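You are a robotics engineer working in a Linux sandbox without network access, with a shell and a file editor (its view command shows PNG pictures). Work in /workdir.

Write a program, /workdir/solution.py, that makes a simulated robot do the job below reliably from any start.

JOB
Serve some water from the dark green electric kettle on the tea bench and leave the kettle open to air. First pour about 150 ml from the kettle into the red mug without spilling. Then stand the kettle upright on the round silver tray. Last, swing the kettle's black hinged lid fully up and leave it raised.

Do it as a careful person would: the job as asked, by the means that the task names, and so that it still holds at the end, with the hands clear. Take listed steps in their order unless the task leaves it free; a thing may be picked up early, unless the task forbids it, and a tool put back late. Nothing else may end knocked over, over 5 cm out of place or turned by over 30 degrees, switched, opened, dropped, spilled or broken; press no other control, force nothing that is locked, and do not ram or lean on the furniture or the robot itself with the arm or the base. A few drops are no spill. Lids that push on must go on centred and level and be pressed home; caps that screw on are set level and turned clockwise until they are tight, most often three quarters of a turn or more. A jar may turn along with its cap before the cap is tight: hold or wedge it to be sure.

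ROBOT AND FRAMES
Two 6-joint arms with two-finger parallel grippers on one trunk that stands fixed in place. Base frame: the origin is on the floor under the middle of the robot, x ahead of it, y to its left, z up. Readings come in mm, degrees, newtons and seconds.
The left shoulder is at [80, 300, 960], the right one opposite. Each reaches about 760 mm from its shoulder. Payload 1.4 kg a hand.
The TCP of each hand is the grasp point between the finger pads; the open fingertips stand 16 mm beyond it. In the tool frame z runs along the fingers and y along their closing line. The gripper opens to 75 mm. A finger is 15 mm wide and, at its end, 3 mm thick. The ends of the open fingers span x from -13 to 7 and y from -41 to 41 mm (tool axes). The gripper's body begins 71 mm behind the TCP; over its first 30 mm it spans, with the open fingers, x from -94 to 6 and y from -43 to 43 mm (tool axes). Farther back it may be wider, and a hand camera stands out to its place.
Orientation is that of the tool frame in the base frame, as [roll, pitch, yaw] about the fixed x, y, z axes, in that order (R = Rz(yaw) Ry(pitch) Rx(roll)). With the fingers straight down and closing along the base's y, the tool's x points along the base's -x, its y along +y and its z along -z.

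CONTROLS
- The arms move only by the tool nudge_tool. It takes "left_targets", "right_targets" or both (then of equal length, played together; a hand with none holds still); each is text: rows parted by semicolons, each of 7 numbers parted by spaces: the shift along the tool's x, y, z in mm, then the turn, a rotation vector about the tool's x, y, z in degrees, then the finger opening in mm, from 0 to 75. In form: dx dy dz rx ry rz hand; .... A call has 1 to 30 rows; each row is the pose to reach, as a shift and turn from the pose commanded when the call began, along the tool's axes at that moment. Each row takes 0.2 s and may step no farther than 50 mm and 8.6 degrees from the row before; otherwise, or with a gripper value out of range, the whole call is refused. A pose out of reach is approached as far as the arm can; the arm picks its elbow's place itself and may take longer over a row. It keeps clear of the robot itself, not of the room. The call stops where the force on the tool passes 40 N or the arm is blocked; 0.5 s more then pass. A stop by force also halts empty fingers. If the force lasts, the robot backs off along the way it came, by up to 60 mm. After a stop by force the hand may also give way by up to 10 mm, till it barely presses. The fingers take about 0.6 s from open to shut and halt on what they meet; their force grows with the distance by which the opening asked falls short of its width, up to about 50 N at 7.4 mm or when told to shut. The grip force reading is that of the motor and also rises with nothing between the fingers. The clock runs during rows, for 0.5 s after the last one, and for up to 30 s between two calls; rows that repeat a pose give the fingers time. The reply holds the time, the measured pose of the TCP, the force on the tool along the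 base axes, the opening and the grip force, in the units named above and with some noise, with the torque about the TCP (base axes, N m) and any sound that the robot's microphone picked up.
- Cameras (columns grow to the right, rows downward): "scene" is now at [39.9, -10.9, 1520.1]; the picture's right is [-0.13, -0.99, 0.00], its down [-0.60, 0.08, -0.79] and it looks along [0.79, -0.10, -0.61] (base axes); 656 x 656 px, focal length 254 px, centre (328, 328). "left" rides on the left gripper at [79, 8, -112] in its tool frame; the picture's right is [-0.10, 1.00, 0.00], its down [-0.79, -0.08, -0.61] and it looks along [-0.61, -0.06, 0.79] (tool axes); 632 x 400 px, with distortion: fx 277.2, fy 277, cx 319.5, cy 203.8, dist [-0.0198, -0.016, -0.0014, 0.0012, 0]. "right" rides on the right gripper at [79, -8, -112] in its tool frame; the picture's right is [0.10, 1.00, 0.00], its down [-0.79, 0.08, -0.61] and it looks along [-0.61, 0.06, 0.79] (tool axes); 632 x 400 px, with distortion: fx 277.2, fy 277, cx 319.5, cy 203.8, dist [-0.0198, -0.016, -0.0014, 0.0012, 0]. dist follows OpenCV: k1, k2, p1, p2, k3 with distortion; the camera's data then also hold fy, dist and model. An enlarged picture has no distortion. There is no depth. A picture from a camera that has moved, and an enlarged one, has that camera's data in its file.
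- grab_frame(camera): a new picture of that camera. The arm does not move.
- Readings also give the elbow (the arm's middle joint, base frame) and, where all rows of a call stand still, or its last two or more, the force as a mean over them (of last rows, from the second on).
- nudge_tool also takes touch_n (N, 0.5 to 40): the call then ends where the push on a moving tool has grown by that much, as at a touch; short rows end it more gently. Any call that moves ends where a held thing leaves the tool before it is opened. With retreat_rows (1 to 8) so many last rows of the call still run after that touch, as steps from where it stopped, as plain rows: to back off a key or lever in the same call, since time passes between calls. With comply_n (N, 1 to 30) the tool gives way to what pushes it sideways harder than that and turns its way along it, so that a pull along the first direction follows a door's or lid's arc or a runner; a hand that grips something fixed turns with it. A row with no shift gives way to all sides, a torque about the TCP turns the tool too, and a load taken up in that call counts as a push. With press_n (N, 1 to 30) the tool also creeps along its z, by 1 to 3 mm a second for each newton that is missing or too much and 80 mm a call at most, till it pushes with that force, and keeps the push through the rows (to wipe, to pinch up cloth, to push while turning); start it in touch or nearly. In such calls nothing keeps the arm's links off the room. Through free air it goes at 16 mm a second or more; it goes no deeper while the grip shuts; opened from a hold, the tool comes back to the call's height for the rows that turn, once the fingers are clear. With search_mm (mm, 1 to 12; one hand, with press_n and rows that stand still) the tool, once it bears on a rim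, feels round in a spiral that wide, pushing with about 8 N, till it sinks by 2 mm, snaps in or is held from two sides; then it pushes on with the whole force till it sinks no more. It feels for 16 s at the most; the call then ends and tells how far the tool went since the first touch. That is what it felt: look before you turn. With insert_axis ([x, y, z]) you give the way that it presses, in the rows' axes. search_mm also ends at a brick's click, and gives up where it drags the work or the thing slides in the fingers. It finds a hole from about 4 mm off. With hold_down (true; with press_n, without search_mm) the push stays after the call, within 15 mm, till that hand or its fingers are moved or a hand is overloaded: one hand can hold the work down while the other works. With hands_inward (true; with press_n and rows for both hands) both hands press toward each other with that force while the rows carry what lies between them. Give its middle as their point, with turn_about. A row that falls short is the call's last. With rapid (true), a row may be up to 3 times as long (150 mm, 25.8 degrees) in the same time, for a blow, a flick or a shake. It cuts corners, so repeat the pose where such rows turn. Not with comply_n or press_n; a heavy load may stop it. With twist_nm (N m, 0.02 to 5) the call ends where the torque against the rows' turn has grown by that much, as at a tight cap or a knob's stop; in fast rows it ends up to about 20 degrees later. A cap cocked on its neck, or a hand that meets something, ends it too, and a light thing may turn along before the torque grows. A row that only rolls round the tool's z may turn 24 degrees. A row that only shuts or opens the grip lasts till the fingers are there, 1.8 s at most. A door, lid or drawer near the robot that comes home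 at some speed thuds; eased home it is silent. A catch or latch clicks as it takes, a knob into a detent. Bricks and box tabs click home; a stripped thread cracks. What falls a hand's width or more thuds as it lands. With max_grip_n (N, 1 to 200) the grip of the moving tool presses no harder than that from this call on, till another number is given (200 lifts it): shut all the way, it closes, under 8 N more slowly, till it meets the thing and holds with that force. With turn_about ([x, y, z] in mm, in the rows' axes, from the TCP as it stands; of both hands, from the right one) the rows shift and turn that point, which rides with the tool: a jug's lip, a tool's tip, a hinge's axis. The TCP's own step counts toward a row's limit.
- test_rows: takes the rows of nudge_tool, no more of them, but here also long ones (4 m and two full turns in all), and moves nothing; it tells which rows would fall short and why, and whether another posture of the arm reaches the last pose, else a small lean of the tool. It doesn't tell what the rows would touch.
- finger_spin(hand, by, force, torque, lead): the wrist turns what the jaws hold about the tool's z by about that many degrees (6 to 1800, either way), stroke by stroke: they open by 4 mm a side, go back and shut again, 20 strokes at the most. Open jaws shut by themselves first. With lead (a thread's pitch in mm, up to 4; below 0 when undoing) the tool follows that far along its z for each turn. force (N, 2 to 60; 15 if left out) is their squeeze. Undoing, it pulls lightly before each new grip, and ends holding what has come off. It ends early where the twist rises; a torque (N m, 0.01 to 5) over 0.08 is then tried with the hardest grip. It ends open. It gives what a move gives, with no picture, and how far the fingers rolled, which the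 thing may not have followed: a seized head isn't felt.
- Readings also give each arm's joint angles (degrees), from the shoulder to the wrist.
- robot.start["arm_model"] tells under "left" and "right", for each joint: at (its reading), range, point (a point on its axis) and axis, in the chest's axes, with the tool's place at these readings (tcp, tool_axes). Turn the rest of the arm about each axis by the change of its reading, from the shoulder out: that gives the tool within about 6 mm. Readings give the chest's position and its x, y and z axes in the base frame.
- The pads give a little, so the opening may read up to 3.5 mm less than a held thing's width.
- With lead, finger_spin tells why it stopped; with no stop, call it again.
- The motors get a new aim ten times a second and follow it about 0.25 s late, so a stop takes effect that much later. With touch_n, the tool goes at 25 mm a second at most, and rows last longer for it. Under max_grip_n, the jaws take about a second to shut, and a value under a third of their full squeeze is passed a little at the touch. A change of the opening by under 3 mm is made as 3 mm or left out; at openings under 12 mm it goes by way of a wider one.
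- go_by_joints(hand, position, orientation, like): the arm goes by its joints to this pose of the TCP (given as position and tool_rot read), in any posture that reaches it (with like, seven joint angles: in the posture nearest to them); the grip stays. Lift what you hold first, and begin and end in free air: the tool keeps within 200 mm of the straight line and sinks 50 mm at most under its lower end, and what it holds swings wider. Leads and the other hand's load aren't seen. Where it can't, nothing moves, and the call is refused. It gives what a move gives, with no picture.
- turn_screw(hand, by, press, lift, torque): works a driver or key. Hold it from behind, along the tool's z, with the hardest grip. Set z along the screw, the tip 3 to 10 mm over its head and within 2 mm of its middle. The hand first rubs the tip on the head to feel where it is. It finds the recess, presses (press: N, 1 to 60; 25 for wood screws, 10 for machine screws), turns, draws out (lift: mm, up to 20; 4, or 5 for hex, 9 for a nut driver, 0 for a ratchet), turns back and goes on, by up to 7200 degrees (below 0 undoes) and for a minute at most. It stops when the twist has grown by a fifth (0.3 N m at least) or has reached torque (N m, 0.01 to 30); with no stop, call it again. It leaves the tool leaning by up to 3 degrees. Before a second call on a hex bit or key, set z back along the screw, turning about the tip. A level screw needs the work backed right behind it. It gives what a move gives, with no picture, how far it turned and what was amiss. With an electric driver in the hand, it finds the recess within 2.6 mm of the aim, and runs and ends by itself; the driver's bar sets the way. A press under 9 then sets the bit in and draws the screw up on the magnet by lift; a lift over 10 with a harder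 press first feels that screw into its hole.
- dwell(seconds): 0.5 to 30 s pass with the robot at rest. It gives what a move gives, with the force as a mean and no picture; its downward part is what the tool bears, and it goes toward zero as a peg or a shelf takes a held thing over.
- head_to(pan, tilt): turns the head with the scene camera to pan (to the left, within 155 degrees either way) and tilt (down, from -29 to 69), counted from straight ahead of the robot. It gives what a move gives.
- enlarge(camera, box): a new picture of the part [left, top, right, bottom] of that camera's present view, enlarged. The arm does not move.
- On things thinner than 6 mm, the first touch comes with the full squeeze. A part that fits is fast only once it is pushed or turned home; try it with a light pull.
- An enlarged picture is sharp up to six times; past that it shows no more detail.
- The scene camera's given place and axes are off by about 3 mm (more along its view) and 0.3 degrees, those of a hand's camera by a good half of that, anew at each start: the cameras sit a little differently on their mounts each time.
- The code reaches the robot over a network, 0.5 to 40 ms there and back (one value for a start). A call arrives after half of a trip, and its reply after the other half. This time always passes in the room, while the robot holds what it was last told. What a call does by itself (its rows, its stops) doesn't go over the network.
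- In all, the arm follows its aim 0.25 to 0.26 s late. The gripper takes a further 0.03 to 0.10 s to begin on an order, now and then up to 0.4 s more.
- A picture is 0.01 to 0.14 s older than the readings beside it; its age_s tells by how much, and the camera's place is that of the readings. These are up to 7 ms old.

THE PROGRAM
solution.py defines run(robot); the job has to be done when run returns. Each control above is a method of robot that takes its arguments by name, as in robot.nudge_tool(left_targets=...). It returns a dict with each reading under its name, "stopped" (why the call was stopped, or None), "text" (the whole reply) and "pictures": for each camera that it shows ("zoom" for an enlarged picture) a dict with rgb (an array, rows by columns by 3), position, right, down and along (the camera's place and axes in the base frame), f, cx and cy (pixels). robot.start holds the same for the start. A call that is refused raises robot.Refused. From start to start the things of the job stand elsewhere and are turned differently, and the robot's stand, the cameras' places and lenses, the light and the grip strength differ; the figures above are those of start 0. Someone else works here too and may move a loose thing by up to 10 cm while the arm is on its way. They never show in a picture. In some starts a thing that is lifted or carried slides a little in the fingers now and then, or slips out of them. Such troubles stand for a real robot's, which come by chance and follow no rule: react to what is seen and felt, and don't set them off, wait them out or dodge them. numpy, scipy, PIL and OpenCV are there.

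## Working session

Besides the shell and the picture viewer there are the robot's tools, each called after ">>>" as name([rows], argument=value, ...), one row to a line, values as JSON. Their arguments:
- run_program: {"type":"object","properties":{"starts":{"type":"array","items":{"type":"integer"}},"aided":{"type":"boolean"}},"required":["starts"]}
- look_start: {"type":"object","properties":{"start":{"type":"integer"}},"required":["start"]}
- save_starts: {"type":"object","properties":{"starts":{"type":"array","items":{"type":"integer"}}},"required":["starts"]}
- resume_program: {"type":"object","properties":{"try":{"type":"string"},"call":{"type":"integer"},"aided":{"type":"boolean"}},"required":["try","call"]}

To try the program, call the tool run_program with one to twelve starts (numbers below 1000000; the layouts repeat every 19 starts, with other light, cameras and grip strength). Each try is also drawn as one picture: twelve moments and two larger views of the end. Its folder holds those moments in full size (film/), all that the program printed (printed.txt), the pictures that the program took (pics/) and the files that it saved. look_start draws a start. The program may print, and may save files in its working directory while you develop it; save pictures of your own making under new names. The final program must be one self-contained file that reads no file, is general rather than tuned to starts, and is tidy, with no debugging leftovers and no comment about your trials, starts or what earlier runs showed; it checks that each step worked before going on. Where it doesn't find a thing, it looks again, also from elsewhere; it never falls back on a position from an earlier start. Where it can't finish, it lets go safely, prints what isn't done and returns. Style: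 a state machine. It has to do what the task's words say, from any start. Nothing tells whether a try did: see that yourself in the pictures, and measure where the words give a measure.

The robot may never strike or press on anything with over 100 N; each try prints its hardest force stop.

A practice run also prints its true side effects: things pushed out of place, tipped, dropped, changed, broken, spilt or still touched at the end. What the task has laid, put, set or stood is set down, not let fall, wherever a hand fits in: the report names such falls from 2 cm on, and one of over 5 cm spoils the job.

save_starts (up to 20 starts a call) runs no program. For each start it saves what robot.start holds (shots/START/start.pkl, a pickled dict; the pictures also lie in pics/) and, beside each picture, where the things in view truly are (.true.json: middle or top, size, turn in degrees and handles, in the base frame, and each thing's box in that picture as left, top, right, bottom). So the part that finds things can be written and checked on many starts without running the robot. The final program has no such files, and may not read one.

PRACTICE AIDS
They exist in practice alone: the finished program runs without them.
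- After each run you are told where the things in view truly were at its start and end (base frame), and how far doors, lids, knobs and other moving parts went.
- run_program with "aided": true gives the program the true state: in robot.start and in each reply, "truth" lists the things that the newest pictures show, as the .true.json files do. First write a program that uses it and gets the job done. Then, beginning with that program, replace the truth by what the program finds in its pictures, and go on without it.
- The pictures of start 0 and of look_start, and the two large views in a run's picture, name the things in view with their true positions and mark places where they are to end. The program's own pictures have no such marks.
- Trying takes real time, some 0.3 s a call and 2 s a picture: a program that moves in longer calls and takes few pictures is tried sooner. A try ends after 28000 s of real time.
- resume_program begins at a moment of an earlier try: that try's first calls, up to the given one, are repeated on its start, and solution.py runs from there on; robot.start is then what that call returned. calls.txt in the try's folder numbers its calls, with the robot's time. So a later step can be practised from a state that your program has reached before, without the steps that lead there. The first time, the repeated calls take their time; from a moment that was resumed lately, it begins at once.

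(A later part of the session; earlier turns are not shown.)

```bash
cd /workdir; cat src/e_arm.py src/f_plan.py
```

```text
# ---------------------------------------------------------------- arms and cameras

class Trouble(Exception):
    """A step did not go as planned."""


def enlarged(robot, camera, whole, point=None, radius=0.0):
    """A new undistorted picture of all that the view shows, or of a ball in it."""
    box = np.r_[0, 0, whole.size]
    if point is not None:
        middle, half = whole.project(point), radius * whole.f / max(50.0, apply(inv(whole.frame), point)[2])
        box = np.clip(np.r_[middle - half, middle + half], 0, np.tile(whole.size, 2))
        if min(box[2:] - box[:2]) < 16:
            raise Trouble("the %s camera does not face the work" % camera)
    return robot.enlarge(camera=camera, box=[int(v) for v in box])["pictures"]["zoom"]


class Arm:
    """One soft arm. It aims past its goal by what its load, its friction and its misread joints take away."""

    FREE, GENTLE, LOADED, CREEP = (42.0, 7.5), (14.0, 4.0), (14.0, 3.0), (5.0, 1.5)     # mm and degrees a row

    def __init__(self, robot, side):
        self.robot, self.side, self.links = robot, side, Linkage(side)
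        self.bias, self.trim = np.zeros(6), np.zeros(6)
        self.load, self.centre = np.zeros(6), np.zeros(3)       # force and couple exerted, and the point of the force
        self.grip = 75.0
        self.read(robot.start)
        self.command, self.goal = self.reading, self.joints
        self.lens = View(robot.start["pictures"][side], NOTHING)
        self.mount = inv(self.reading) @ self.lens.frame
        self.rest = np.array([50 * self.links.sign, -55, 135, 20, 0, 0])

    def read(self, reply):
        key = self.side + "_"
        self.reading = pose(Rotation.from_euler("xyz", reply[key + "tool_rot"], degrees=True).as_matrix(), reply[key + "position"])
        self.angles = self.links.from_reading(reply[key + "joint angles"])
        self.width = reply[key + "grip_width"]

    @property
    def joints(self):
        return self.angles - self.bias

    @property
    def pose(self):
        return self.links.tool(self.joints)

    @property
    def target(self):
        return self.links.tool(self.goal)

    def balls(self):
        return self.links.balls(self.joints, self.width)

    def look(self, others, point=None, radius=0.0):
        self.lens.frame = self.pose @ self.mount
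        view = View(enlarged(self.robot, self.side, self.lens, point, radius),
                    np.vstack([self.balls()[:-len(Linkage.CAMERA)], others]))
        view.frame = self.pose @ inv(self.reading) @ view.frame
        return view

    def correct(self, error):
        """Takes note that the tool truly stands at error @ pose."""
        true, joints = error @ self.pose, self.joints

        def misfit(change):
            D = inv(true) @ self.links.tool(joints + change)
            return np.r_[D[:3, 3] / 0.3, rotvec(D[:3, :3]), change / [1.5, 1.5, 1.5, 3, 3, 3]]

        change = least_squares(misfit, np.zeros(6)).x
        self.bias, self.goal = self.bias - change, self.goal + change

    def joints_for(self, T):
        q = self.links.solve(T)
        if self.links.margin(q) < 0:
            raise Trouble("a pose is out of the %s arm's reach" % self.side)
        return q

    def aim(self, q, load):
        q = q + self.bias + self.trim + self.links.offset(q, load[:3], self.centre, load[3:])
        return self.links.tool(np.clip(q, Linkage.LOW, Linkage.HIGH))

    def nudge(self, rows, **options):
        back = inv(self.command)
        text = "; ".join(" ".join("%.3f" % v for v in (*D[:3, 3], *rotvec(D[:3, :3]), self.grip))
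                         for D in (back @ T for T in rows))
        reply = self.robot.nudge_tool(**{self.side + "_targets": text}, **options)
        self.read(reply)
        self.command = rows[-1]
        short = [str(reply[key]) for key in reply if "out of reach" in key]
        if reply["stopped"] or short:
            self.command, self.goal, self.trim, self.load = self.reading, self.joints, np.zeros(6), np.zeros(6)
            raise Trouble("the %s arm stopped: %s" % (self.side, reply["stopped"] or short[0]))

    def follow(self, path, pace, load=None):
        """Runs through the joint path at the pace, easing in and out, while the load changes to the one given."""
        load = self.load if load is None else np.asarray(load, float)
        commands = [self.command] + [self.aim(q, self.load + (load - self.load) * (i + 1) / len(path)) for i, q in enumerate(path)]
        steps = [max(far / pace[0], angle / pace[1], 1e-6) for far, angle in map(gap, commands[:-1], commands[1:])]
        marks = np.concatenate([[0.0], np.cumsum(steps)])
        calls = math.ceil(marks[-1] / 27)
        for call in range(calls):
            length = marks[-1] / calls
            n = math.ceil(length) + (3 if length > 1.5 else 0)
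            speed = np.minimum(np.minimum(np.arange(1, n + 1), np.arange(n, 0, -1)), 4.0)
            rows = []
            for at in length * (call + np.cumsum(speed) / speed.sum()):
                i = min(max(int(np.searchsorted(marks, at)), 1), len(steps))
                rows.append(blend(commands[i - 1], commands[i], min(1.0, (at - marks[i - 1]) / steps[i - 1])))
            self.nudge(rows)
        self.goal, self.load = path[-1], load

    def trace(self, poses, pace, load=None):
        self.follow([self.joints_for(T) for T in poses], pace, load)

    def line(self, T, pace, load=None):
        self.trace(between(self.target, T, 10.0, 2.0), pace, load)

    def bear(self, load):
        self.follow([self.goal] * 8, self.GENTLE, load)

    def settle(self, within=2.0, tries=3):
        """Trims the aim till the joints agree with the goal."""
        for _ in range(tries):
            far, angle = gap(self.pose, self.target)
            if far < within and angle < within / 2:
                return
            self.trim += 0.7 * np.clip(self.goal - self.joints, -4, 4)
            self.follow([self.goal], self.GENTLE)

    def relax(self):
        """Stops pushing: the place where the tool has got to becomes the goal."""
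        self.trim = np.zeros(6)
        self.follow([self.joints], self.GENTLE, np.zeros(6))

    def fingers(self, opening):
        self.grip = opening
        self.nudge([self.command] * 4)

    def travel(self, goal, clearance, opening):
        """Goes to the joints by a way that keeps clear; clearance tells the gap that a set of balls leaves."""
        start = self.goal

        def gap_at(q):
            return clearance(self.links.balls(q, max(opening, self.width)))

        def leg(a, b):
            return list(np.linspace(a, b, int(np.abs(b - a).max() / 2.5) + 2)[1:])

        ends = [(q, gap_at(q) - 3) for q in (start, goal)]

        def free(a, b):
            return all(gap_at(q) > min(35, *(there + 0.5 * np.abs(q - end).max() for end, there in ends)) for q in leg(a, b))

        def stops():
            if free(start, goal):
                return []
            random = np.random.default_rng(2)
            vias = start + random.uniform(size=(400, 1)) * (goal - start) + random.normal(0, 25, (400, 6)) * random.uniform(0.2, 1.4, (400, 1))
            first, last = [], []
            for via in sorted(vias, key=lambda q: np.linalg.norm(q - start) + np.linalg.norm(q - goal)):
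                if self.links.margin(via) < 8 or gap_at(via) < 35:
                    continue
                out, home = free(start, via), free(via, goal)
                if out and home:
                    return [via]
                for pair in [[via, q] for q in last if out] + [[q, via] for q in first if home]:
                    if free(*pair):
                        return pair
                first, last = first + [via] * out, last + [via] * home
            raise Trouble("the %s arm finds no free way" % self.side)

        corners = [start, *stops(), goal]
        self.grip, self.trim = opening, np.zeros(6)
        for a, b in zip(corners, corners[1:]):
            self.follow(leg(a, b), self.FREE)


class Head:
    """The scene camera, with its height set right by things that stand on the bench."""

    def __init__(self, robot, arms):
        self.robot, self.arms, self.rise, self.whole = robot, arms, 0.0, None

    def view(self, picture, others=NOTHING):
        view = View(picture, np.vstack([arm.balls() for arm in self.arms] + [others]))
        view.frame[2, 3] += self.rise
        return view

    def wide(self):
        self.whole = self.view(self.robot.grab_frame(camera="scene")["pictures"]["scene"])
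        return self.whole

    def close(self, point, radius, others=NOTHING):
        return self.view(enlarged(self.robot, "scene", self.whole, point, radius), others)

# ---------------------------------------------------------------- planning

def handle_grip(angle, pitch, depth=7.0, lower=0.0):
    """The tool on the handle, in the kettle's frame; at angle 0 the fingers point at the kettle's middle."""
    return pose(hand_axes(180 + angle, pitch), BAR - lower * UP) @ shift(z=depth)


def knob_grip(pitch):
    """The tool on the lid's knob, with the fingers along the hinge."""
    return pose(hand_axes(90, pitch), KNOB - 3 * UP) @ shift(z=0.5 * pitch - 1)


def backed(T, distance=85.0):
    """The tool drawn back from T, and a little up."""
    return shift(z=0.1 * distance) @ T @ shift(z=-distance)


# The fingers take the handle from the side, so that pouring is a roll of the hand. With the wrist bent far
# aside, the kettle hangs close to the forearm and weighs least on the soft joints.
CARRY_GRIP, CARRY_WRIST = handle_grip(-90, 0, 14), -80.0
WEIGHT, MASS_CENTRE = 10.5, np.array([5.0, 0, 75])


def carried(links, point, place, tilt=0.0, wrist=CARRY_WRIST):
    """The carried kettle's pose with its point at the place, its spout tilted down, and the wrist bent as given."""
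    R = rot([0, 1, 0], -tilt)
    T = pose(R, -R @ point) @ CARRY_GRIP
    yaw = wrist - bearing(T[:3, 2])
    aside = -(rot(UP, yaw) @ apply(T, [-links.OFFSET, 0, -links.HAND]))[1]
    way = place - links.base
    R = rot(UP, yaw + bearing(way) - math.degrees(math.asin(np.clip(aside / math.hypot(way[0], way[1]), -1, 1)))) @ R
    return pose(R, place - R @ point)


def pouring(links, spout, mug, tilt, higher=0.0):
    """The kettle's pose at this tilt, with its spout over the mug and its foot off the bench."""
    over = mug + (max(MUG_HEIGHT + 24, SPOUT[2] * math.cos(math.radians(tilt)) + 48) + higher) * UP
    backward = heading(bearing(carried(links, spout, over, tilt)[:, 1]) - 90)
    return carried(links, spout, over + np.interp(tilt, [35, 62], [45, 7]) * backward, tilt)


def sag(links, q):
    """How far the command must lead the tool to bear the kettle."""
    lead = links.offset(q, WEIGHT * UP, apply(inv(CARRY_GRIP), MASS_CENTRE))
    return gap(links.tool(q), links.tool(q + lead))[0]


class Layout:
    """Where the things stand, and the plans that follow from it."""

    def __init__(self):
        self.kettle = self.mug = self.tray = self.edge = None
        self.lid = 0.0

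    def depth(self, points):
        """How far behind the bench's front edge."""
        return points @ self.edge[0] - self.edge[1]

    def clearance(self, *others):
        """A function for the gap that balls leave to the others, the mug, the tray, the bench and all that stands at its back."""
        rim = ring(TRAY_RADIUS - 14, TRAY_HEIGHT - 20)[::6] + self.tray
        things = np.vstack([*others, [*self.mug + 50 * UP, 72], np.column_stack([rim, np.full(len(rim), 20.0)])])

        def gap_left(balls):
            above, depth = balls[:, 2] - balls[:, 3] - BENCH, self.depth(balls[:, :3]) + balls[:, 3]
            return min(room(balls, things), above.min() + 10, np.maximum(above - 250, 280 - depth).min(), (450 - depth).min())

        return gap_left

    def ease(self, links, poses, *others):
        """How freely an arm takes all these poses: the least of its joint margins and of its gaps, a degree for 1.5 mm."""
        joints = [links.solve(T) for T in poses]
        least = min(map(links.margin, joints))
        if least < 0:
            return least
        gap_left = self.clearance(*others)
        return min(least, min(gap_left(links.balls(q, 54)) for q in joints) / 1.5)

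    def lifting_spot(self, links):
        """A free place near the kettle where the arm can bear it."""
        here = self.kettle[:3, 3]
        steps = np.stack(np.meshgrid(*[np.arange(-240.0, 241, 10)] * 2, [0.0]), -1).reshape(-1, 3)
        ways = here + np.linspace(0, 1, 8)[:, None, None] * steps
        fits = (self.depth(ways[-1]) > min(82, self.depth(here) - 1)) & (self.depth(ways[-1]) < max(self.depth(here), 130) + 1)
        for thing in (self.tray, self.mug):
            fits &= (np.linalg.norm(ways - thing, axis=2) > min(230, np.linalg.norm(here - thing) - 1)).all(0)
        reach = np.linalg.norm(ways[-1] - links.base, axis=1)
        cost = np.maximum(reach - 570, 0) + np.maximum(470 - reach, 0) + 0.3 * np.linalg.norm(steps, axis=1)
        return ways[-1][np.argmin(np.where(fits, cost, np.inf))]

    def slide_to(self, goal):
        """The kettle's poses on the bench from here to the goal, with the handle passing on the robot's side."""
        here, a, b = self.kettle[:3, 3], bearing(self.kettle[:, 0]) % 360, bearing(goal[:, 0]) % 360
        n = int(max(abs(b - a) / 4, np.linalg.norm(goal[:3, 3] - here) / 12)) + 2
        return [standing(here + s * (goal[:3, 3] - here), a + s * (b - a)) for s in np.linspace(0, 1, n)]

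    def can_take(self, links, K):
        T = K @ CARRY_GRIP
        return self.ease(links, [T, backed(T)]) > 4 and -74 < links.solve(T)[4] < 30 and links.margin(links.solve(T)) > 8

    def turning(self, arms):
        """The arm, grip and slide that bring the kettle farthest toward where the right arm can take it."""
        right = arms[1].links
        path = self.slide_to(carried(right, np.zeros(3), self.lifting_spot(right), wrist=-56))
        options = []
        for arm, angle, pitch in itertools.product(arms, range(-90, 91, 15), (12, 24)):
            grip = handle_grip(angle, pitch)
            least = self.ease(arm.links, [backed(path[0] @ grip)])
            for n, K in enumerate(path):
                T = K @ grip
                least = min(least, self.ease(arm.links, [T]), 105 - abs(wrap(bearing(T[:, 2]) - bearing(self.edge[0]))))
                if least < 6:
                    break
                ease = min(least, self.ease(arm.links, [backed(T)]))
                if n > 0 and ease >= 6:
                    score = 100 * n / (len(path) - 1) + 30 * self.can_take(right, K) + min(ease, 25) - pitch / 3 - abs(angle) / 30
                    options.append((score, arm, grip, path[:n + 1]))
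        if not options:
            raise Trouble("neither hand can get at the kettle's handle")
        return max(options, key=lambda option: option[0])[1:]

    def opening(self, arms, K):
        """The best score, with its grips, for the right hand to hold the kettle at K while the left one swings the lid."""
        left, right = (arm.links for arm in arms)
        options = []
        for angle, pitch in itertools.product(range(-60, 46, 15), (8, 0, -5)):
            hold, knob = handle_grip(angle, 12, 10, 24), knob_grip(pitch)
            ease = self.ease(right, [K @ hold, backed(K @ hold)])
            if ease > 0:
                poses = [K @ lid_pose(a) @ knob for a in (0, 30, 60, LID_OPEN + 6)]
                ease = min(ease, self.ease(left, poses + [backed(poses[0]), backed(poses[-1])],
                                           right.balls(right.solve(K @ hold), 22)))
                options.append((min(ease, 16) + pitch / 4 + abs(angle) / 30 - 50 * (ease < 3), hold, knob))
        return max(options, key=lambda option: option[0], default=(-99, None, None))

    def viewpoint(self, arm, kettles, others):
        """Joints from which the arm's camera looks steeply into the mug and also sees the kettle's spout and lid."""
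        links, mouth = arm.links, self.mug + MUG_HEIGHT * UP
        inside = np.vstack([ring(30, 0)[::15] + mouth])
        wanted = np.vstack([ring(44, 0)[::15] + mouth, apply(kettles[-1], [SPOUT, KNOB, [0, -60, 196]])])
        gap_left = self.clearance(others, *(placed(K, KETTLE_BALLS) for K in kettles))

        def misfit(q):
            camera, balls = links.tool(q) @ arm.mount, links.balls(q, 0)
            eye, local = camera[:3, 3], apply(inv(camera), wanted)
            slope = math.degrees(math.asin(unit(eye - mouth)[2]))
            outside = np.maximum(np.abs(local[:, :2] / np.maximum(local[:, 2:], 1)) - [0.92, 0.52], 0).ravel()
            return np.r_[max(0, 56 - slope) / 4, 30 * outside, max(0, 50 - gap_left(balls)) / 3,
                         np.maximum(10 - sight_gaps(eye, wanted, balls[:-len(links.CAMERA)]), 0) / 4,
                         np.maximum(12 - sight_gaps(eye, wanted, others), 0) / 6]

        toward = bearing(mouth - links.base)
        bounds = links.LOW + [8, 8, 28, 8, 8, 8], links.HIGH - 8
        results = [least_squares(misfit, [toward + 12, 35, 45, 20, aside, roll], bounds=bounds, x_scale=10, max_nfev=30)
                   for roll in (-90, -30, 30, 90) for aside in (-50, 0)]
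        return min(results, key=lambda result: result.cost).x
```

```bash
cd /workdir; cat src/x_truth.py dev/vlib.py dev/t1.py dev/t3.py dev/embed.py; cat mont.py
```

```text
import pickle
np.set_printoptions(precision=1, suppress=True, linewidth=200)
MODEL = {"kettle c": (29, 0, 98), "kettle h": (122.6, 0, 113), "kettle lid c": (1, 0.5, 199), "kettle lid h": (-15, 0, 222),
         "kettle lid p": (59.3, 0, 199), "ax": (59.3, 100, 199), "kettle switch c": (53, -96.7, 22), "kettle switch h": (56, -101, 26), "kettle switch p": (34.2, -63, 22)}

def thing(r, name):
    return [x for x in r["truth"] if x["name"] == name and "centre" in x][0]

def true_kettle(r):
    p = {}
    for x in r["truth"]:
        if x["name"].startswith("kettle"):
            p[x["name"] + " c"] = x["centre"]
            p[x["name"] + " h"] = x["handles"][0]
            if "pivot" in x:
                p[x["name"] + " p"] = x["pivot"]
            if x["name"] == "kettle lid":
                p["ax"] = np.array(x["pivot"]) + 100 * np.array(x["axis"])
                if abs(x["now"]) > 1:
                    del p["kettle lid c"], p["kettle lid h"]
    A = np.array([MODEL[k] for k in p], float)
    B = np.array([p[k] for k in p], float)
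    R = Rotation.align_vectors(B - B.mean(0), A - A.mean(0))[0].as_matrix()
    return pose(R, B.mean(0) - R @ A.mean(0))

def true_mug(r):
    m = thing(r, "mug")
    return standing(np.array(m["centre"]) - 19.5 * heading(m["yaw"]) - 49 * UP, m["yaw"])

def show(arm, tag=""):
    r, s = arm.reply, arm.side
    out = "%s t=%.1f pos %s err %s dq %s lag %.0f w %.1f" % (tag, r["clock"], arm.pose[:3, 3], arm.pose[:3, 3] - arm.goal[:3, 3], arm.joints - arm.links.solve(arm.goal), gap(arm.pose, arm.command)[0], arm.width)
    if r.get("heard"):
        out += " heard " + str(r["heard"])
    print(out)

def inhand(arm, G, tag=""):
    K = true_kettle(arm.reply)
    D = inv(arm.pose) @ K @ G
    print("%s t=%.1f K %s lean %.1f | in hand %s rot %s w %.1f lag %.0f err %s" % (tag, arm.reply["clock"], K[:3, 3], lean(K), D[:3, 3], rotvec(D[:3, :3]), arm.width, gap(arm.pose, arm.command)[0], arm.pose[:3, 3] - arm.goal[:3, 3]))
    return K

def ready(arm, b=0):
    if arm.goal[2, 3] < 1000:
        arm.line(shift(z=1025 - arm.goal[2, 3]) @ arm.goal, Arm.FREE)
    arm.swing(np.array([b, -55, 135, 20, 0, 0.0]), Arm.FREE)

def zoom(robot, c, p, R, camera="scene"):
    d = np.array(p) - c["position"]
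    z = d @ c["along"]
    u, v, h = c["cx"] + c["f"] * (d @ c["right"]) / z, c["cy"] + c["f"] * (d @ c["down"]) / z, R * c["f"] / z
    H, W = c["rgb"].shape[:2]
    return robot.enlarge(camera=camera, box=[max(0, int(u - h)), max(0, int(v - h)), min(W, int(u + h)), min(H, int(v + h))])

def save(arms, **more):
    pickle.dump(({a.side: {k: v for k, v in vars(a).items() if k in ("command", "goal", "grip", "trim", "weight", "centre")} for a in arms}, more), open("state_%d.pkl" % round(max(a.reply["clock"] for a in arms)), "wb"))

import pickle,sys,json,glob,os,time
for f in ('a_math','c_vision','d_things','e_arm','f_plan'):
    if os.path.exists('/workdir/src/%s.py'%f): exec(open('/workdir/src/%s.py'%f).read())
np.set_printoptions(precision=1,suppress=True,linewidth=200)
NONE=np.zeros((0,4))
def loadpic(f):
    c=json.load(open(f+'.json')); c['rgb']=cv2.imread(f+'.png')[:,:,::-1].copy()
    if 'dist' in c:
        Km=np.array([[c['f'],0,c['cx']],[0,c['fy'],c['cy']],[0,0,1]]); K2=Km.copy(); K2[1,1]=c['f']
        c['rgb']=cv2.undistort(c['rgb'],Km,np.array(c['dist'],float),None,K2)
    return c
def overlay(pic,view,items,S=1,gamma=0.7):
    im=cv2.resize((255*(pic['rgb']/255.)**gamma).astype(np.uint8)[:,:,::-1],None,fx=S,fy=S,interpolation=cv2.INTER_CUBIC)
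    for model,T,*col in items:
        off=np.linspace(-3,3,25)
        rows,peaks=view.edges(model,T,off)
        ok=(peaks@np.exp(-0.5*(off/0.6)**2))>0.15
        for (u,v),o in zip((view.project(apply(T,rows[:,:3]))+.5)*S-.5,ok):
            cv2.circle(im,(int(round(u*4)),int(round(v*4))),4,col[0] if col else (0,255,255) if o else (255,0,255),-1,cv2.LINE_AA,2)
    return im
def sheet(ims,cols,w,out='/tmp/m.png'):
    ims=[cv2.resize(i,(w,int(i.shape[0]*w/i.shape[1])),interpolation=cv2.INTER_AREA) for i in ims]
    rows=[ims[j:j+cols] for j in range(0,len(ims),cols)]
    hs=[max(i.shape[0] for i in r) for r in rows]
    W=np.zeros((sum(hs),cols*w,3),np.uint8)
    for j,r in enumerate(rows):
        for k,i in enumerate(r): W[sum(hs[:j]):sum(hs[:j])+i.shape[0],k*w:k*w+w]=i
    cv2.imwrite(out,W)
def diff(A,B):
    D=inv(A)@B
    return np.r_[D[:3,3],rotvec(D[:3,:3])]
exec(open('/workdir/dev/vlib.py').read())
def truth(s):
    t={x['name']:{**x,'centre':x.get('centre',x.get('top'))} for x in json.load(open(f'shots/{s}/pics/000_scene.true.json'))['things']}
    k=t['kettle']; c=np.array(k['centre'])-29*heading(k['yaw']); c[2]=920
    m=t['mug']; mc=np.array(m['centre'])-19.5*heading(m['yaw']); mc[2]=920
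    tr=np.array(t['serving tray']['centre']); tr[2]=920
    return standing(c,k['yaw']),mc,tr,t['spoons drawer']['handles'][0][0]
if __name__=='__main__':
  for s in range(19):
    K,m,tr,e=truth(s); c=loadpic(f'shots/{s}/pics/000_scene'); v=View(c,NONE); t=time.time()
    k=patches(v,GREEN,BENCH+85,3000,60000); mm=patches(v,RED,BENCH+45,1500,14000); r=round_places(v); n,o=front_edge(v,[K[:3,3],m,tr])
    print(s,[(p-K[:3,3])[:2].round() for p in k],'|',[(p-m)[:2].round() for p in mm],'|',(r[0]-tr)[:2],'| edge',bearing(n).__round__(1),round(o-e),'%.1fs'%(time.time()-t))
  ims=[]
  for s in (19,24,32,33):
    d=pickle.load(open(f'runs/025_start{s}/data.pkl','rb'))
    print([x['axis'] for x in d['truth'] if 'spoons' in x['name']])
    for name,model,T in (('mug',mug_model,d['M']),('tray',tray_model,standing([*d['tray'][:2],920],0))):
        c=d['pics'][name]; v=View(c,NONE); T2,a,n=fit([v],model,shift(8,8)@T,spread([15,15,3],[.5,.5,.1])); print(name,T2[:3,3]-T[:3,3],a,n,agreement(v,model,T2))
        if s in(19,33): ims.append(overlay(c,v,[(model,T2)],2))
  sheet(ims,2,800)
__name__='x'
exec(open('/workdir/dev/t1.py').read())
class Rb: start=pickle.load(open('shots/0/start.pkl','rb'))
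arms=[Arm(Rb,'left'),Arm(Rb,'right')]; RL=arms[1].links
def layout(s):
    K,m,tr,e=truth(s); w=Layout(); w.kettle,w.mug,w.tray,w.edge=K,m,tr,(heading(0),e); return w
def desc(G): return '(%d,%d)'%(round(wrap(bearing(G[:,2])-180)),round(-math.degrees(math.asin(G[2,2]))))
def plan_turns(w):
    o=''
    for i in range(4):
        if w.can_take(RL,w.kettle): break
        arm,G,path=w.turning(arms); w.kettle=path[-1]
        o+=' %s%s->%s %d'%(arm.side[0],desc(G),w.kettle[:2,3].round(),bearing(w.kettle[:,0]))
    else: o+=' FAIL'
    spot=w.lifting_spot(RL); K=carried(RL,np.zeros(3),spot); path=w.slide_to(K)
    return o+' | take wr %d spot %s sag %d ease %d'%(RL.solve(w.kettle@CARRY_GRIP)[4],spot[:2].round(),sag(RL,RL.solve(K@CARRY_GRIP)),w.ease(RL,[T@CARRY_GRIP for T in path]))
if len(sys.argv)>1 and sys.argv[1]=='a':
  for s in range(19):
    w=layout(s); t=time.time(); o=plan_turns(w)+' %.1fs || '%(time.time()-t)
    for wr in (-84,-76):
        K=carried(RL,np.zeros(3),w.tray+4*UP,wrist=wr); q=RL.solve(K@CARRY_GRIP); sc,h,k=w.opening(arms,K)
        o+=' [%d m%d s%d: %d %s %d]'%(wr,RL.margin(q),sag(RL,q),sc,desc(h),-math.degrees(math.asin(k[2,2])))
    print(s,o)
import sys,pickle,base64
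a,more=pickle.load(open(sys.argv[1],'rb'))
for v in more.values():
    if isinstance(v,dict) and 'rgb' in v: v['shape']=v.pop('rgb').shape
print('''
def restore(robot):
    import base64
    a, more = pickle.loads(base64.b64decode("%s"))
    for v in more.values():
        if isinstance(v, dict) and "shape" in v: v["rgb"] = np.zeros(v["shape"], np.uint8)
    arms = [Arm(robot, "left"), Arm(robot, "right")]
    for arm in arms: vars(arm).update(a[arm.side])
    return arms[0], arms[1], more
''' % base64.b64encode(pickle.dumps((a,more))).decode())
import sys
from PIL import Image, ImageDraw
def mont(files, out, cols=3, w=656, gamma=1.0):
    ims=[]
    for f in files:
        im=Image.open(f).convert('RGB')
        im=im.resize((w,int(im.height*w/im.width)),Image.LANCZOS)
        if gamma!=1: im=im.point(lambda v:int(255*(v/255)**gamma))
        ImageDraw.Draw(im).text((3,3),'/'.join(f.split('/')[-3:]),fill=(255,255,0))
        ims.append(im)
    h=max(i.height for i in ims)
    rows=(len(ims)+cols-1)//cols
    W=Image.new('RGB',(cols*w,rows*h))
    for j,im in enumerate(ims): W.paste(im,((j%cols)*w,(j//cols)*h))
    W.save(out)
if __name__=='__main__':
    mont(sys.argv[5:],sys.argv[1],int(sys.argv[2]),int(sys.argv[3]),float(sys.argv[4]))
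```

```bash
cd /workdir; cat dev/e13.py; ls runs; cat dev/t4.py; cat dev/t2.py
```

```text
def run(robot):
    L, R = Arm(robot, "left"), Arm(robot, "right")
    park = np.array([-50, -55, 135, 20, 0, 0.0])
    odd = np.array([0, -20, 110, 0, -82, 0.0])
    def go(arm, q):
        q0 = arm.links.solve(arm.goal); arm.follow([arm.links.tool(q0 + (q - q0) * s) for s in np.linspace(0.15, 1, 30)], Arm.FREE)
    go(R, park); show(R, "park")
    go(R, odd); show(R, "odd"); go(R, park); show(R, "park")
    T = R.goal
    r = robot.go_by_joints(hand="right", position=[float(v) for v in T[:3, 3]], orientation=[float(v) for v in Rotation.from_matrix(T[:3, :3]).as_euler("xyz", degrees=True)])
    R.read(r); show(R, "joints"); print(r["text"][:300])
    go(R, odd); show(R, "odd")
    out = np.array([0, 20, 50, 20, 0, 0.0]); go(R, out); show(R, "out")
    A = R.command
    R.send([A @ shift(z=250)], Arm.FREE); print(R.pose[:3, 3], (A @ shift(z=250))[:3, 3], [(k, v) for k, v in R.reply.items() if "reach" in k])
    R.send([A], Arm.FREE); show(R, "back"); print([(k, v) for k, v in R.reply.items() if "reach" in k])
    r = robot.enlarge(camera="right", box=[0, 0, 632, 400]); print({k: v for k, v in r["pictures"]["zoom"].items() if k != "rgb"}, list(r))
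    r = robot.enlarge(camera="right", box=[100, 50, 300, 250]); print({k: v for k, v in r["pictures"]["zoom"].items() if k in ("f", "cx", "cy")})
    print({k: v for k, v in robot.start["pictures"]["right"].items() if k != "rgb"})
002_start1
003_start1
003_start4
003_start5
004_start1
005_start1
006_start1
007_start1
008_start1
009_start1
010_start1
011_start3
012_start1
013_start1
014_start1
015_start1
016_start1
017_start1
018_start1
019_start1
020_start1
021_start1
022_start1
023_start1
024_start1
025_start19
025_start21
025_start22
025_start23
025_start24
025_start26
025_start28
025_start31
025_start32
025_start33
026_start26
exec(open('/workdir/dev/t3.py').read())
LL=arms[0].links
for s in (1,0,7,12,13,14):
    w=layout(s); K=carried(RL,np.zeros(3),w.tray+4*UP,wrist=-80); print('layout',s,w.tray,'yaw %d'%bearing(K[:,0]))
    g=w.clearance()
    print('  right:',' '.join('%d/%d:m%d g%d'%(a,p,min(RL.margin(q) for q in qs),min(g(RL.balls(q,54)) for q in qs)) for a in range(-75,61,15) for p in (12,) for qs in [[RL.solve(T) for T in (K@handle_grip(a,p),backed(K@handle_grip(a,p)))]] if all(q is not None for q in qs)))
    for yaw,pitch in ((90,10),(90,0),(70,10),(50,10),(30,10),(60,25)):
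        N=pose(hand_axes(yaw,pitch),KNOB-3*UP)@shift(z=3)
        poses=[K@lid_pose(a)@N for a in (0,30,60,88)]; poses+=[backed(poses[0]),backed(poses[-1],70)]
        qs=[LL.solve(T) for T in poses]; o='  left %d/%d m %s'%(yaw,pitch,[int(LL.margin(q)) for q in qs])
        if all(q is not None for q in qs):
            o+=' g%d'%min(g(LL.balls(q,54)) for q in qs)+' arms:'
            for a in (-75,-45,-15,15,45):
                q=RL.solve(K@handle_grip(a,12))
                if q is not None: o+=' %d:%d'%(a,min(room(LL.balls(x,40),RL.balls(q,22)) for x in qs))
        print(o)
exec(open('/workdir/dev/vlib.py').read())
FINGER=np.array([[-3,1,10,9],[-5,4,-5,13],[-9,8,-23,18],[-14,12,-43,24],[-55,0,-52,32.]])
PALM=np.array([[-18,0,-82,38],[-62,0,-85,46],[-44,0,-130,42],[-44,0,-172,42],[-85,0,-166,42.]])
ims=[]
for f,w,side in (('runs/014_start1/pics/014_left',54,1),('runs/022_start1/pics/136_left',0,1),('shots/0/pics/000_right',75,-1)):
    c=loadpic(f); v=View(c,NONE)
    C = pose(Rotation.from_matrix(np.array([[-0.10 * side, 1.0, 0], [-0.79, -0.08 * side, -0.61], [-0.61, -0.06 * side, 0.79]]).T).as_matrix(), [79, 8 * side, -112])
    T=v.frame@inv(C); F=FINGER+[0,w/2,0,0]; B=np.vstack([F,F*[1,-1,1,1],PALM]); v.balls=np.column_stack([apply(T,B[:,:3]),B[:,3]])
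    uv=np.stack(np.meshgrid(np.arange(0,632,4),np.arange(0,400,4)),-1).reshape(-1,2)
    P=apply(v.frame,np.column_stack([(uv-v.centre)/v.f,np.ones(len(uv))])*400)
    im=(255*(c['rgb']/255.)**0.6).astype(np.uint8)[:,:,::-1].copy()
    for (a,b),ok in zip(uv,v.shows(P)):
        if not ok: im[b,a]=(0,255,255)
    ims.append(im)
sheet(ims,3,632)
L=Linkage('left')
for q0 in ([0,8,118,53,0,0],[16,26,94,60,0,17],[0,5,87,88,0,0]):
    q0=np.array(q0,float); q1=np.array([50,-55,135,20,0,0.])
    print([tuple(L.tool(q0+(q1-q0)*s)[[0,2],3].round().astype(int).tolist()) for s in np.linspace(0,1,9)])
```

View /workdir/start0/pics/000_scene.png

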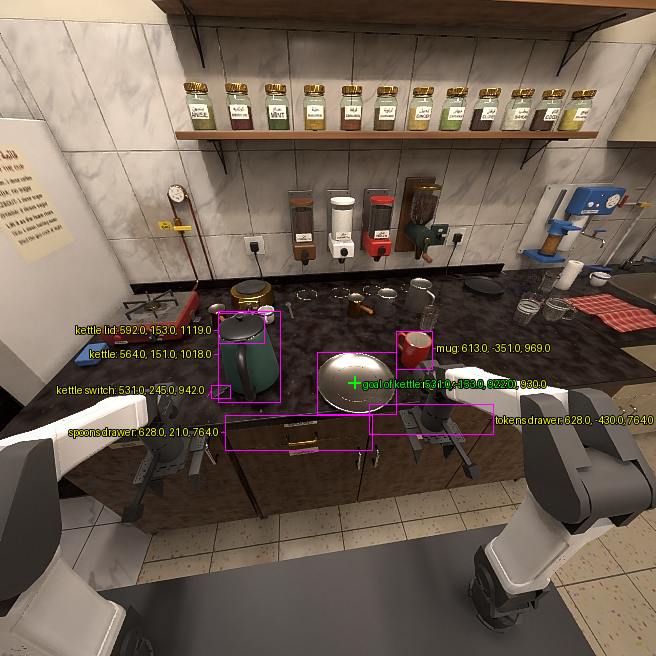

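```bash
cd /workdir; for f in e9 e9b e10 e11; do echo "== $f"; cat dev/$f.py; done; for r in 020 021 022 023 024; do echo "== $r"; cut -c1-220 runs/${r}_start1/printed.txt | head -50; done
```

```text
== e9
def run(robot):
    L, R, z = restore(robot)
    m, G, fix, hand, cam = (z[k] for k in ("m", "G", "fix", "hand", "cam"))
    K = true_kettle(robot.grab_frame(camera="scene"))
    L.line(shift(10, 30, 25) @ L.goal, Arm.GENTLE) if False else L.swing(L.links.solve(L.goal) + [4, -4, 0, 0, 2, 0], Arm.GENTLE, 0)
    hand = robot.grab_frame(camera="left")["pictures"]["left"]
    for t in np.arange(80, 98, 2):
        fix = apply(R.pose @ inv(G), SPOUT) - apply(K, SPOUT)
        s = math.sin(math.radians(t))
        R.centre = apply(inv(G), [10 - 20 * s, 0, 70 + 10 * s])
        R.follow([pour(R.links, G, m, t, -76, fix) @ G], Arm.CREEP); 
        zoom(robot, hand, m + 100 * UP, 75, 'left'); r = robot.dwell(seconds=2); R.read(r)
        zoom(robot, hand, m + 100 * UP, 75, "left")
        r = robot.grab_frame(camera="scene")
        K = true_kettle(r)
        print(t, "lean %.1f" % lean(K), "spout", apply(K, SPOUT) - m, R.reply.get("heard"), R.reply["right_mean force"], R.reply["right_torque"])
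        if "meet" in R.reply["text"]: print("meet")
        
    save([L, R], m=m, G=G, fix=fix, hand=hand, cam=cam)
== e9b
def run(robot):
    L, R, z = restore(robot)
    m, G, fix, hand, cam = (z[k] for k in ("m", "G", "fix", "hand", "cam"))
    for t in (56, 62):
        R.follow([pour(R.links, G, m, t, -76, fix) @ G], Arm.CREEP)
        print(R.links.solve(R.command), R.joints)
    print(R.reply["text"])
== e10
def lidnow(r):
    return thing(r, "kettle lid")["now"]
def run(robot):
    L, R, z = restore(robot)
    m, G, fix, hand, cam = (z[k] for k in ("m", "G", "fix", "hand", "cam"))
    R.weight = 9.2
    R.follow([pour(R.links, G, m, t, -76, fix) @ G for t in np.linspace(94, 60, 8)], Arm.LOADED)
    zoom(robot, hand, m + 100 * UP, 75, "left")
    L.swing(np.array([-20, 15, 40, 40, 0, 100]), Arm.FREE, 75); L.swing(np.array([10, -55, 135, 20, 0, 0.0]), Arm.FREE)
    R.centre = apply(inv(G), [10, 0, 70])
    R.follow([pour(R.links, G, m, t, -76, fix) @ G for t in np.linspace(60, 0, 12)], Arm.LOADED)
    robot.grab_frame(camera="scene")
    O = np.zeros(3); tray = np.array([550, -60, 922.0])
    a = (R.goal @ inv(G))[:3, 3]
    R.follow([carried(R.links, G, O, a * (1 - s) + (tray + 50 * UP) * s, 0, -76) @ G for s in np.linspace(0, 1, 20)], Arm.LOADED); R.settle(3, 2)
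    K = inhand(R, G, "over tray")
    R.line(shift(*(tray - K[:3, 3]) + 5 * UP) @ R.goal, Arm.CREEP); inhand(R, G, "low")
    R.bear(0, shift(z=-8) @ R.goal); inhand(R, G, "down")
    R.fingers(54); inhand(R, G, "open")
    R.line(R.goal @ shift(z=-60), Arm.GENTLE); K = inhand(R, G, "away")
    R.swing(R.links.solve(shift(z=120) @ R.goal), Arm.FREE); R.swing(np.array([-10, -55, 135, 20, 0, 0.0]), Arm.FREE)
    K = standing(K[:3, 3], bearing(K[:, 0]))
    N = pose(hand_axes(90), [-15, 0, 222])
    L.swing(L.links.solve(K @ shift(z=30) @ N @ shift(z=-60)), Arm.FREE, 50); L.settle()
    robot.grab_frame(camera="left")
    L.line(K @ N, Arm.GENTLE); L.settle(); robot.grab_frame(camera="left")
    robot.grab_frame(camera="scene"); zoom(robot, cam, apply(K, [0, 0, 200]), 120)
    L.fingers(0); show(L, "knob")
    for a in (0, 5, 10, 20, 30, 40, 50, 60, 70, 80, 90):
        L.line(K @ shift(59.3, 0, 199) @ pose(rot([0, 1, 0], a), O) @ shift(-59.3, 0, -199) @ N, Arm.CREEP)
        Kt = true_kettle(L.reply)
        print(a, "lid", lidnow(L.reply), "K", Kt[:3, 3] - K[:3, 3], "lean %.1f" % lean(Kt), "err", L.pose[:3, 3] - L.goal[:3, 3], L.reply["left_wrist_force"], L.reply["left_torque"], L.width, L.reply.get("heard"))
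    zoom(robot, cam, apply(K, [0, 0, 200]), 160)
    L.fingers(45); L.line(L.goal @ shift(z=-80), Arm.GENTLE)
    r = robot.dwell(seconds=3); print(lidnow(r))
    zoom(robot, cam, apply(K, [0, 0, 200]), 160)
== e11
def lidnow(r):
    return thing(r, "kettle lid")["now"]
def run(robot):
    L, R = Arm(robot, "left"), Arm(robot, "right")
    r = robot.grab_frame(camera="scene"); cam = r["pictures"]["scene"]
    K = true_kettle(r); O = np.zeros(3)
    K = standing(K[:3, 3], bearing(K[:, 0]))
    N = pose(hand_axes(90, 10), [-15, 0, 218]) @ shift(z=5)
    L.swing(L.links.solve(K @ shift(z=35) @ N), Arm.FREE, 55); L.settle()
    for dz in (15, 5, 0, -5, -10, -15):
        L.line(K @ shift(z=dz) @ N, Arm.CREEP); show(L, "dz %d" % dz); print(L.reply["left_wrist_force"])
    L.fingers(0); show(L, "knob")
    N = shift(z=-5) @ N
    for a in (0, 5, 10, 20, 30, 40, 50, 60, 70, 80, 90):
        L.line(K @ shift(59.3, 0, 199) @ pose(rot([0, 1, 0], a), O) @ shift(-59.3, 0, -199) @ N, Arm.CREEP)
        Kt = true_kettle(L.reply)
        print(a, "lid", lidnow(L.reply), "K", Kt[:3, 3] - K[:3, 3], "lean %.1f" % lean(Kt), "err", L.pose[:3, 3] - L.goal[:3, 3], L.reply["left_wrist_force"], L.reply["left_torque"], L.width, L.reply.get("heard"), "knob", apply(inv(L.pose), thing(L.reply, "kettle lid")["handles"][0]))
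    zoom(robot, cam, apply(K, [0, 0, 200]), 160)
    L.fingers(45); L.line(L.goal @ shift(z=-80), Arm.GENTLE)
    r = robot.dwell(seconds=3); print(lidnow(r))
    zoom(robot, cam, apply(K, [0, 0, 200]), 160)
== 020
53 lean 50.5 spout [-10.5  -5.7 155.7] None [-2.68, -1.33, -13.15] [-0.23, 0.1, -0.06]
55 lean 52.7 spout [-11.6  -5.9 149.5] None [-3.78, -1.41, -13.16] [-0.21, 0.16, -0.03]
57 lean 54.5 spout [-11.6  -6.1 143.6] None [-3.72, -1.52, -12.93] [-0.18, 0.08, 0.05]
59 lean 56.5 spout [-11.7  -6.3 138. ] None [-3.84, -1.36, -13.37] [-0.17, 0.04, -0.03]
61 lean 58.5 spout [-12.1  -6.4 132.5] None [-3.32, -1.05, -12.75] [-0.16, 0.04, -0.04]
63 lean 60.8 spout [-11.9  -7.  125.6] None [-1.92, -0.91, -11.83] [-0.14, 0.03, -0.04]
65 lean 62.6 spout [-11.1  -6.  127.1] None [-3.1, -1.17, -11.87] [-0.13, 0.0, 0.0]
67 lean 64.3 spout [-10.5  -6.1 124.3] None [-3.73, -1.65, -12.93] [-0.05, -0.16, -0.02]
69 lean 66.8 spout [-11.9  -6.9 123. ] None [-3.97, -1.78, -12.83] [-0.02, -0.07, -0.01]
== 021
71.0 lean 68.6 spout [-11.3  -6.5 124.2] None [-3.82, -1.39, -13.07] [-0.03, -0.15, 0.02]
72.5 lean 70.0 spout [-11.   -6.4 124. ] None [-3.67, -1.72, -13.07] [0.01, -0.22, -0.07]
74.0 lean 71.8 spout [-12.6  -7.2 123. ] None [-3.68, -1.89, -13.23] [0.02, -0.25, -0.04]
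75.5 lean 72.9 spout [-11.4  -3.9 125.3] None [-3.61, -1.64, -12.58] [0.0, -0.27, -0.04]
77.0 lean 74.2 spout [-12.6  -5.3 124.1] None [-4.27, -1.15, -13.21] [0.01, -0.34, -0.06]
78.5 lean 76.3 spout [-13.8  -8.1 124.2] None [-4.15, -1.09, -12.82] [-0.02, -0.34, -0.06]
80.0 lean 77.5 spout [-11.8  -7.6 124.5] None [-3.42, -1.49, -12.38] [0.04, -0.36, -0.06]
81.5 lean 78.8 spout [-13.1  -7.5 123.3] None [-4.69, -1.9, -13.27] [0.06, -0.38, -0.02]
83.0 lean 78.6 spout [-12.9  -7.2 124.1] None [-4.61, -2.13, -12.94] [0.06, -0.42, -0.02]
== 022
80 lean 76.6 spout [ -8.1  -4.2 121.1] None [4.22, 1.07, -9.03] [0.05, -0.32, -0.09]
82 lean 78.1 spout [-11.9  -6.5 122.3] None [-3.93, -1.6, -13.39] [0.07, -0.38, -0.05]
84 lean 79.9 spout [-11.4  -6.2 123.2] None [-2.68, -1.42, -11.97] [0.11, -0.37, -0.02]
86 lean 81.8 spout [-12.4  -6.7 122.6] None [-4.32, -1.78, -13.27] [0.12, -0.44, -0.02]
88 lean 84.1 spout [-13.4  -7.2 123.8] None [-2.66, -1.33, -11.12] [0.13, -0.42, -0.02]
90 lean 86.1 spout [-13.7  -8.2 122.3] None [-4.36, -1.93, -12.82] [0.14, -0.5, -0.01]
92 lean 88.7 spout [-15.2  -7.5 123.5] None [-3.58, -1.61, -11.99] [0.15, -0.49, -0.03]
94 lean 90.4 spout [-14.   -8.7 124.9] None [-3.65, -1.77, -12.04] [0.2, -0.51, -0.02]
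96 lean 92.2 spout [-14.3  -8.1 125.7] None [-4.35, -2.09, -12.06] [0.25, -0.55, 0.0]
== 023
over tray t=185.3 K [547.3 -55.5 977.4] lean 9.2 | in hand [ 2.5 -2.8 -2.1] rot [7.2 9.6 0.1] w 21.1 lag 64 err [ 0.1 -0.4  2.7]
low t=188.7 K [552.7 -49.6 936. ] lean 9.3 | in hand [ 2.8 -1.7 -3.5] rot [ 7.1  9.6 -0.1] w 21.1 lag 55 err [ 3.9  6.7 10.8]
down t=191.0 K [554.5 -49.2 935.7] lean 9.2 | in hand [-0.3 -3.2 -3.7] rot [7.4 9.5 1. ] w 21.1 lag 17 err [ 4.9  7.4 13.6]
open t=192.9 K [550.8 -50.7 924.1] lean 0.2 | in hand [ 0.9  7.1 21.2] rot [-13.7   0.4  -0.9] w 54.1 lag 14 err [ 4.2  8.7 11. ]
away t=195.1 K [550.8 -50.7 924.1] lean 0.2 | in hand [-3.2  5.7 76.6] rot [-13.5   0.6  -0.8] w 54.1 lag 9 err [8.3 6.3 6.2]
knob t=208.8 pos [ 556.   -38.  1146.8] err [-0.7 -1.1  0.7] dq [-0.1  0.   0.  -0.1 -0.1 -0. ] lag 3 w 0.0
0 lid -0.0 K [0. 0. 0.] lean 0.2 err [-0.7 -1.1  0.7] [-3.0, 2.1, -0.5] [0.07, 0.03, 0.01] 0.0 None
5 lid -0.0 K [0. 0. 0.] lean 0.2 err [1.1 1.  3.7] [-3.5, 3.1, -2.1] [-0.05, -0.02, -0.01] 0.0 None
10 lid -0.0 K [0. 0. 0.] lean 0.2 err [2.  0.9 4.5] [-3.7, 3.5, -1.6] [-0.09, -0.04, 0.0] 0.0 None
20 lid -0.0 K [0. 0. 0.] lean 0.2 err [2.1 1.2 4.6] [-3.1, 3.1, -1.2] [-0.06, -0.03, -0.03] 0.0 None
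30 lid -0.0 K [0. 0. 0.] lean 0.2 err [1.7 2.  5.2] [0.2, 1.1, -0.7] [-0.03, 0.01, -0.07] 0.0 None
40 lid -0.0 K [0. 0. 0.] lean 0.2 err [2.2 2.  3.7] [-4.0, 3.8, -2.6] [-0.08, -0.01, -0.02] 0.0 None
50 lid -0.0 K [0. 0. 0.] lean 0.2 err [1.8 1.5 3.8] [-3.1, 4.6, -2.6] [-0.1, -0.02, 0.0] 0.0 None
60 lid -0.0 K [0. 0. 0.] lean 0.2 err [2.1 2.3 3. ] [-3.5, 4.6, -3.0] [-0.01, 0.0, -0.03] 0.0 None
70 lid -0.0 K [0. 0. 0.] lean 0.2 err [1.7 1.7 2.7] [-3.0, 4.1, -2.5] [0.0, 0.04, -0.03] 0.0 None
80 lid -0.0 K [0. 0. 0.] lean 0.2 err [2.7 2.  5.1] [1.2, -1.7, 1.0] [0.05, 0.05, 0.01] 0.0 None
90 lid -0.0 K [0. 0. 0.] lean 0.2 err [2.6 2.2 6.8] [-3.6, 5.6, -1.7] [-0.05, -0.04, -0.02] 0.0 None
-0.0
== 024
dz 15 t=210.7 pos [ 562.8  -40.5 1143.6] err [  2.4  -0.7 -12.6] dq [ 0.   1.  -0.1  0.8  0.1  0.1] lag 6 w 54.7
[3.2, -3.8, 2.9]
dz 5 t=212.4 pos [ 563.4  -40.4 1133.5] err [  3.   -0.6 -12.7] dq [ 0.1  1.3 -0.6  1.1  0.1  0.1] lag 7 w 54.7
[3.9, -4.2, 2.1]
dz 0 t=213.3 pos [ 563.2  -40.5 1127.2] err [  2.8  -0.7 -14. ] dq [ 0.   1.3 -0.2  0.8  0.1  0.1] lag 7 w 54.7
[3.6, -4.2, 2.0]
dz -5 t=214.2 pos [ 564.1  -41.4 1126.5] err [ 3.7 -1.6 -9.7] dq [ 0.   1.3 -0.6  0.3  0.1  0.1] lag 7 w 54.7
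[3.8, -3.8, 2.6]
dz -10 t=215.2 pos [ 564.2  -41.5 1126.1] err [ 3.8 -1.7 -5.1] dq [ 0.   1.1 -0.8  0.1  0.1  0.1] lag 9 w 54.7
[4.3, -3.0, 3.0]
dz -15 t=216.1 pos [ 564.3  -41.4 1125.2] err [ 3.9 -1.6 -1. ] dq [ 0.   1.  -0.9 -0.4  0.1  0.1] lag 12 w 54.7
[1.7, -1.6, 1.7]
knob t=217.6 pos [ 565.2  -42.9 1129. ] err [ 4.8 -3.1  2.8] dq [ 0.3  0.8 -0.5 -1.7 -0.6 -1.2] lag 16 w 22.4
0 lid 0.1 K [-3.   1.   2.3] lean 2.1 err [ 4.3 -1.6 -6.8] [-7.2, 5.4, -7.0] [-0.51, -0.47, 0.11] 22.4 None knob [-17.5  -8.3 -12.7]
5 lid 0.1 K [-4.6  5.3  6.2] lean 5.0 err [ 1.  -6.4 -9.1] [-4.4, 2.1, -3.9] [-0.67, -0.21, 0.04] 22.4 None knob [-17.7  -8.3 -12.6]
10 lid 0.1 K [-5.1 11.4 10.8] lean 9.0 err [ -2.7 -12.3 -11. ] [-3.9, 3.1, -4.8] [-0.77, -0.04, 0.0] 22.4 None knob [-17.9  -8.5 -12.7]
20 lid 0.1 K [ 3.  40.7 24.2] lean 19.6 err [ -3.9 -14.3 -16.2] [-6.1, 5.3, -7.6] [-0.76, 0.04, -0.05] 22.4 None knob [-18.8  -7.  -13. ]
30 lid 0.1 K [12.4 74.  37.1] lean 31.1 err [ -3.1 -12.8 -29.2] [-7.5, 6.0, -8.8] [-0.64, 0.06, -0.11] 22.4 None knob [-18.7  -5.3 -13.5]
40 lid 7.4 K [ 14.2 106.3  44.8] lean 38.5 err [  3.3  -4.8 -38.3] [-2.5, 2.8, -4.1] [0.0, 0.22, -0.04] 22.4 None knob [-17.4  -1.9 -13.9]
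50 lid 27.5 K [ 10.6 112.1  35.9] lean 30.0 err [  6.8  11.9 -24. ] [-4.2, 6.4, -5.1] [0.08, -0.07, -0.03] 22.1 None knob [-14.5   3.4 -13.2]
60 lid 38.0 K [  9.7 112.3  35.8] lean 29.9 err [  7.5  10.4 -24.8] [-0.6, 3.3, -1.0] [0.12, 0.11, 0.0] 22.1 None knob [-12.3   4.9 -13.2]
70 lid 48.9 K [  8.7 112.3  34.9] lean 29.1 err [  8.2  10.8 -25.7] [-5.0, 8.4, -5.6] [0.16, 0.03, 0.02] 22.1 None knob [-11.5   5.5 -13.8]
80 lid 65.1 K [ 6.6 94.  26.5] lean 21.9 err [  9.1  11.1 -18.7] [-1.7, 5.8, -2.6] [0.14, -0.02, -0.01] 22.1 None knob [ -9.6   5.8 -14.4]
90 lid 76.5 K [ 4.7 92.6 26.1] lean 21.3 err [ 10.2  10.  -19.7] [-6.5, 11.5, -6.0] [0.11, 0.1, 0.0] 22.1 None knob [ -8.1   6.  -14.5]
82.0
```

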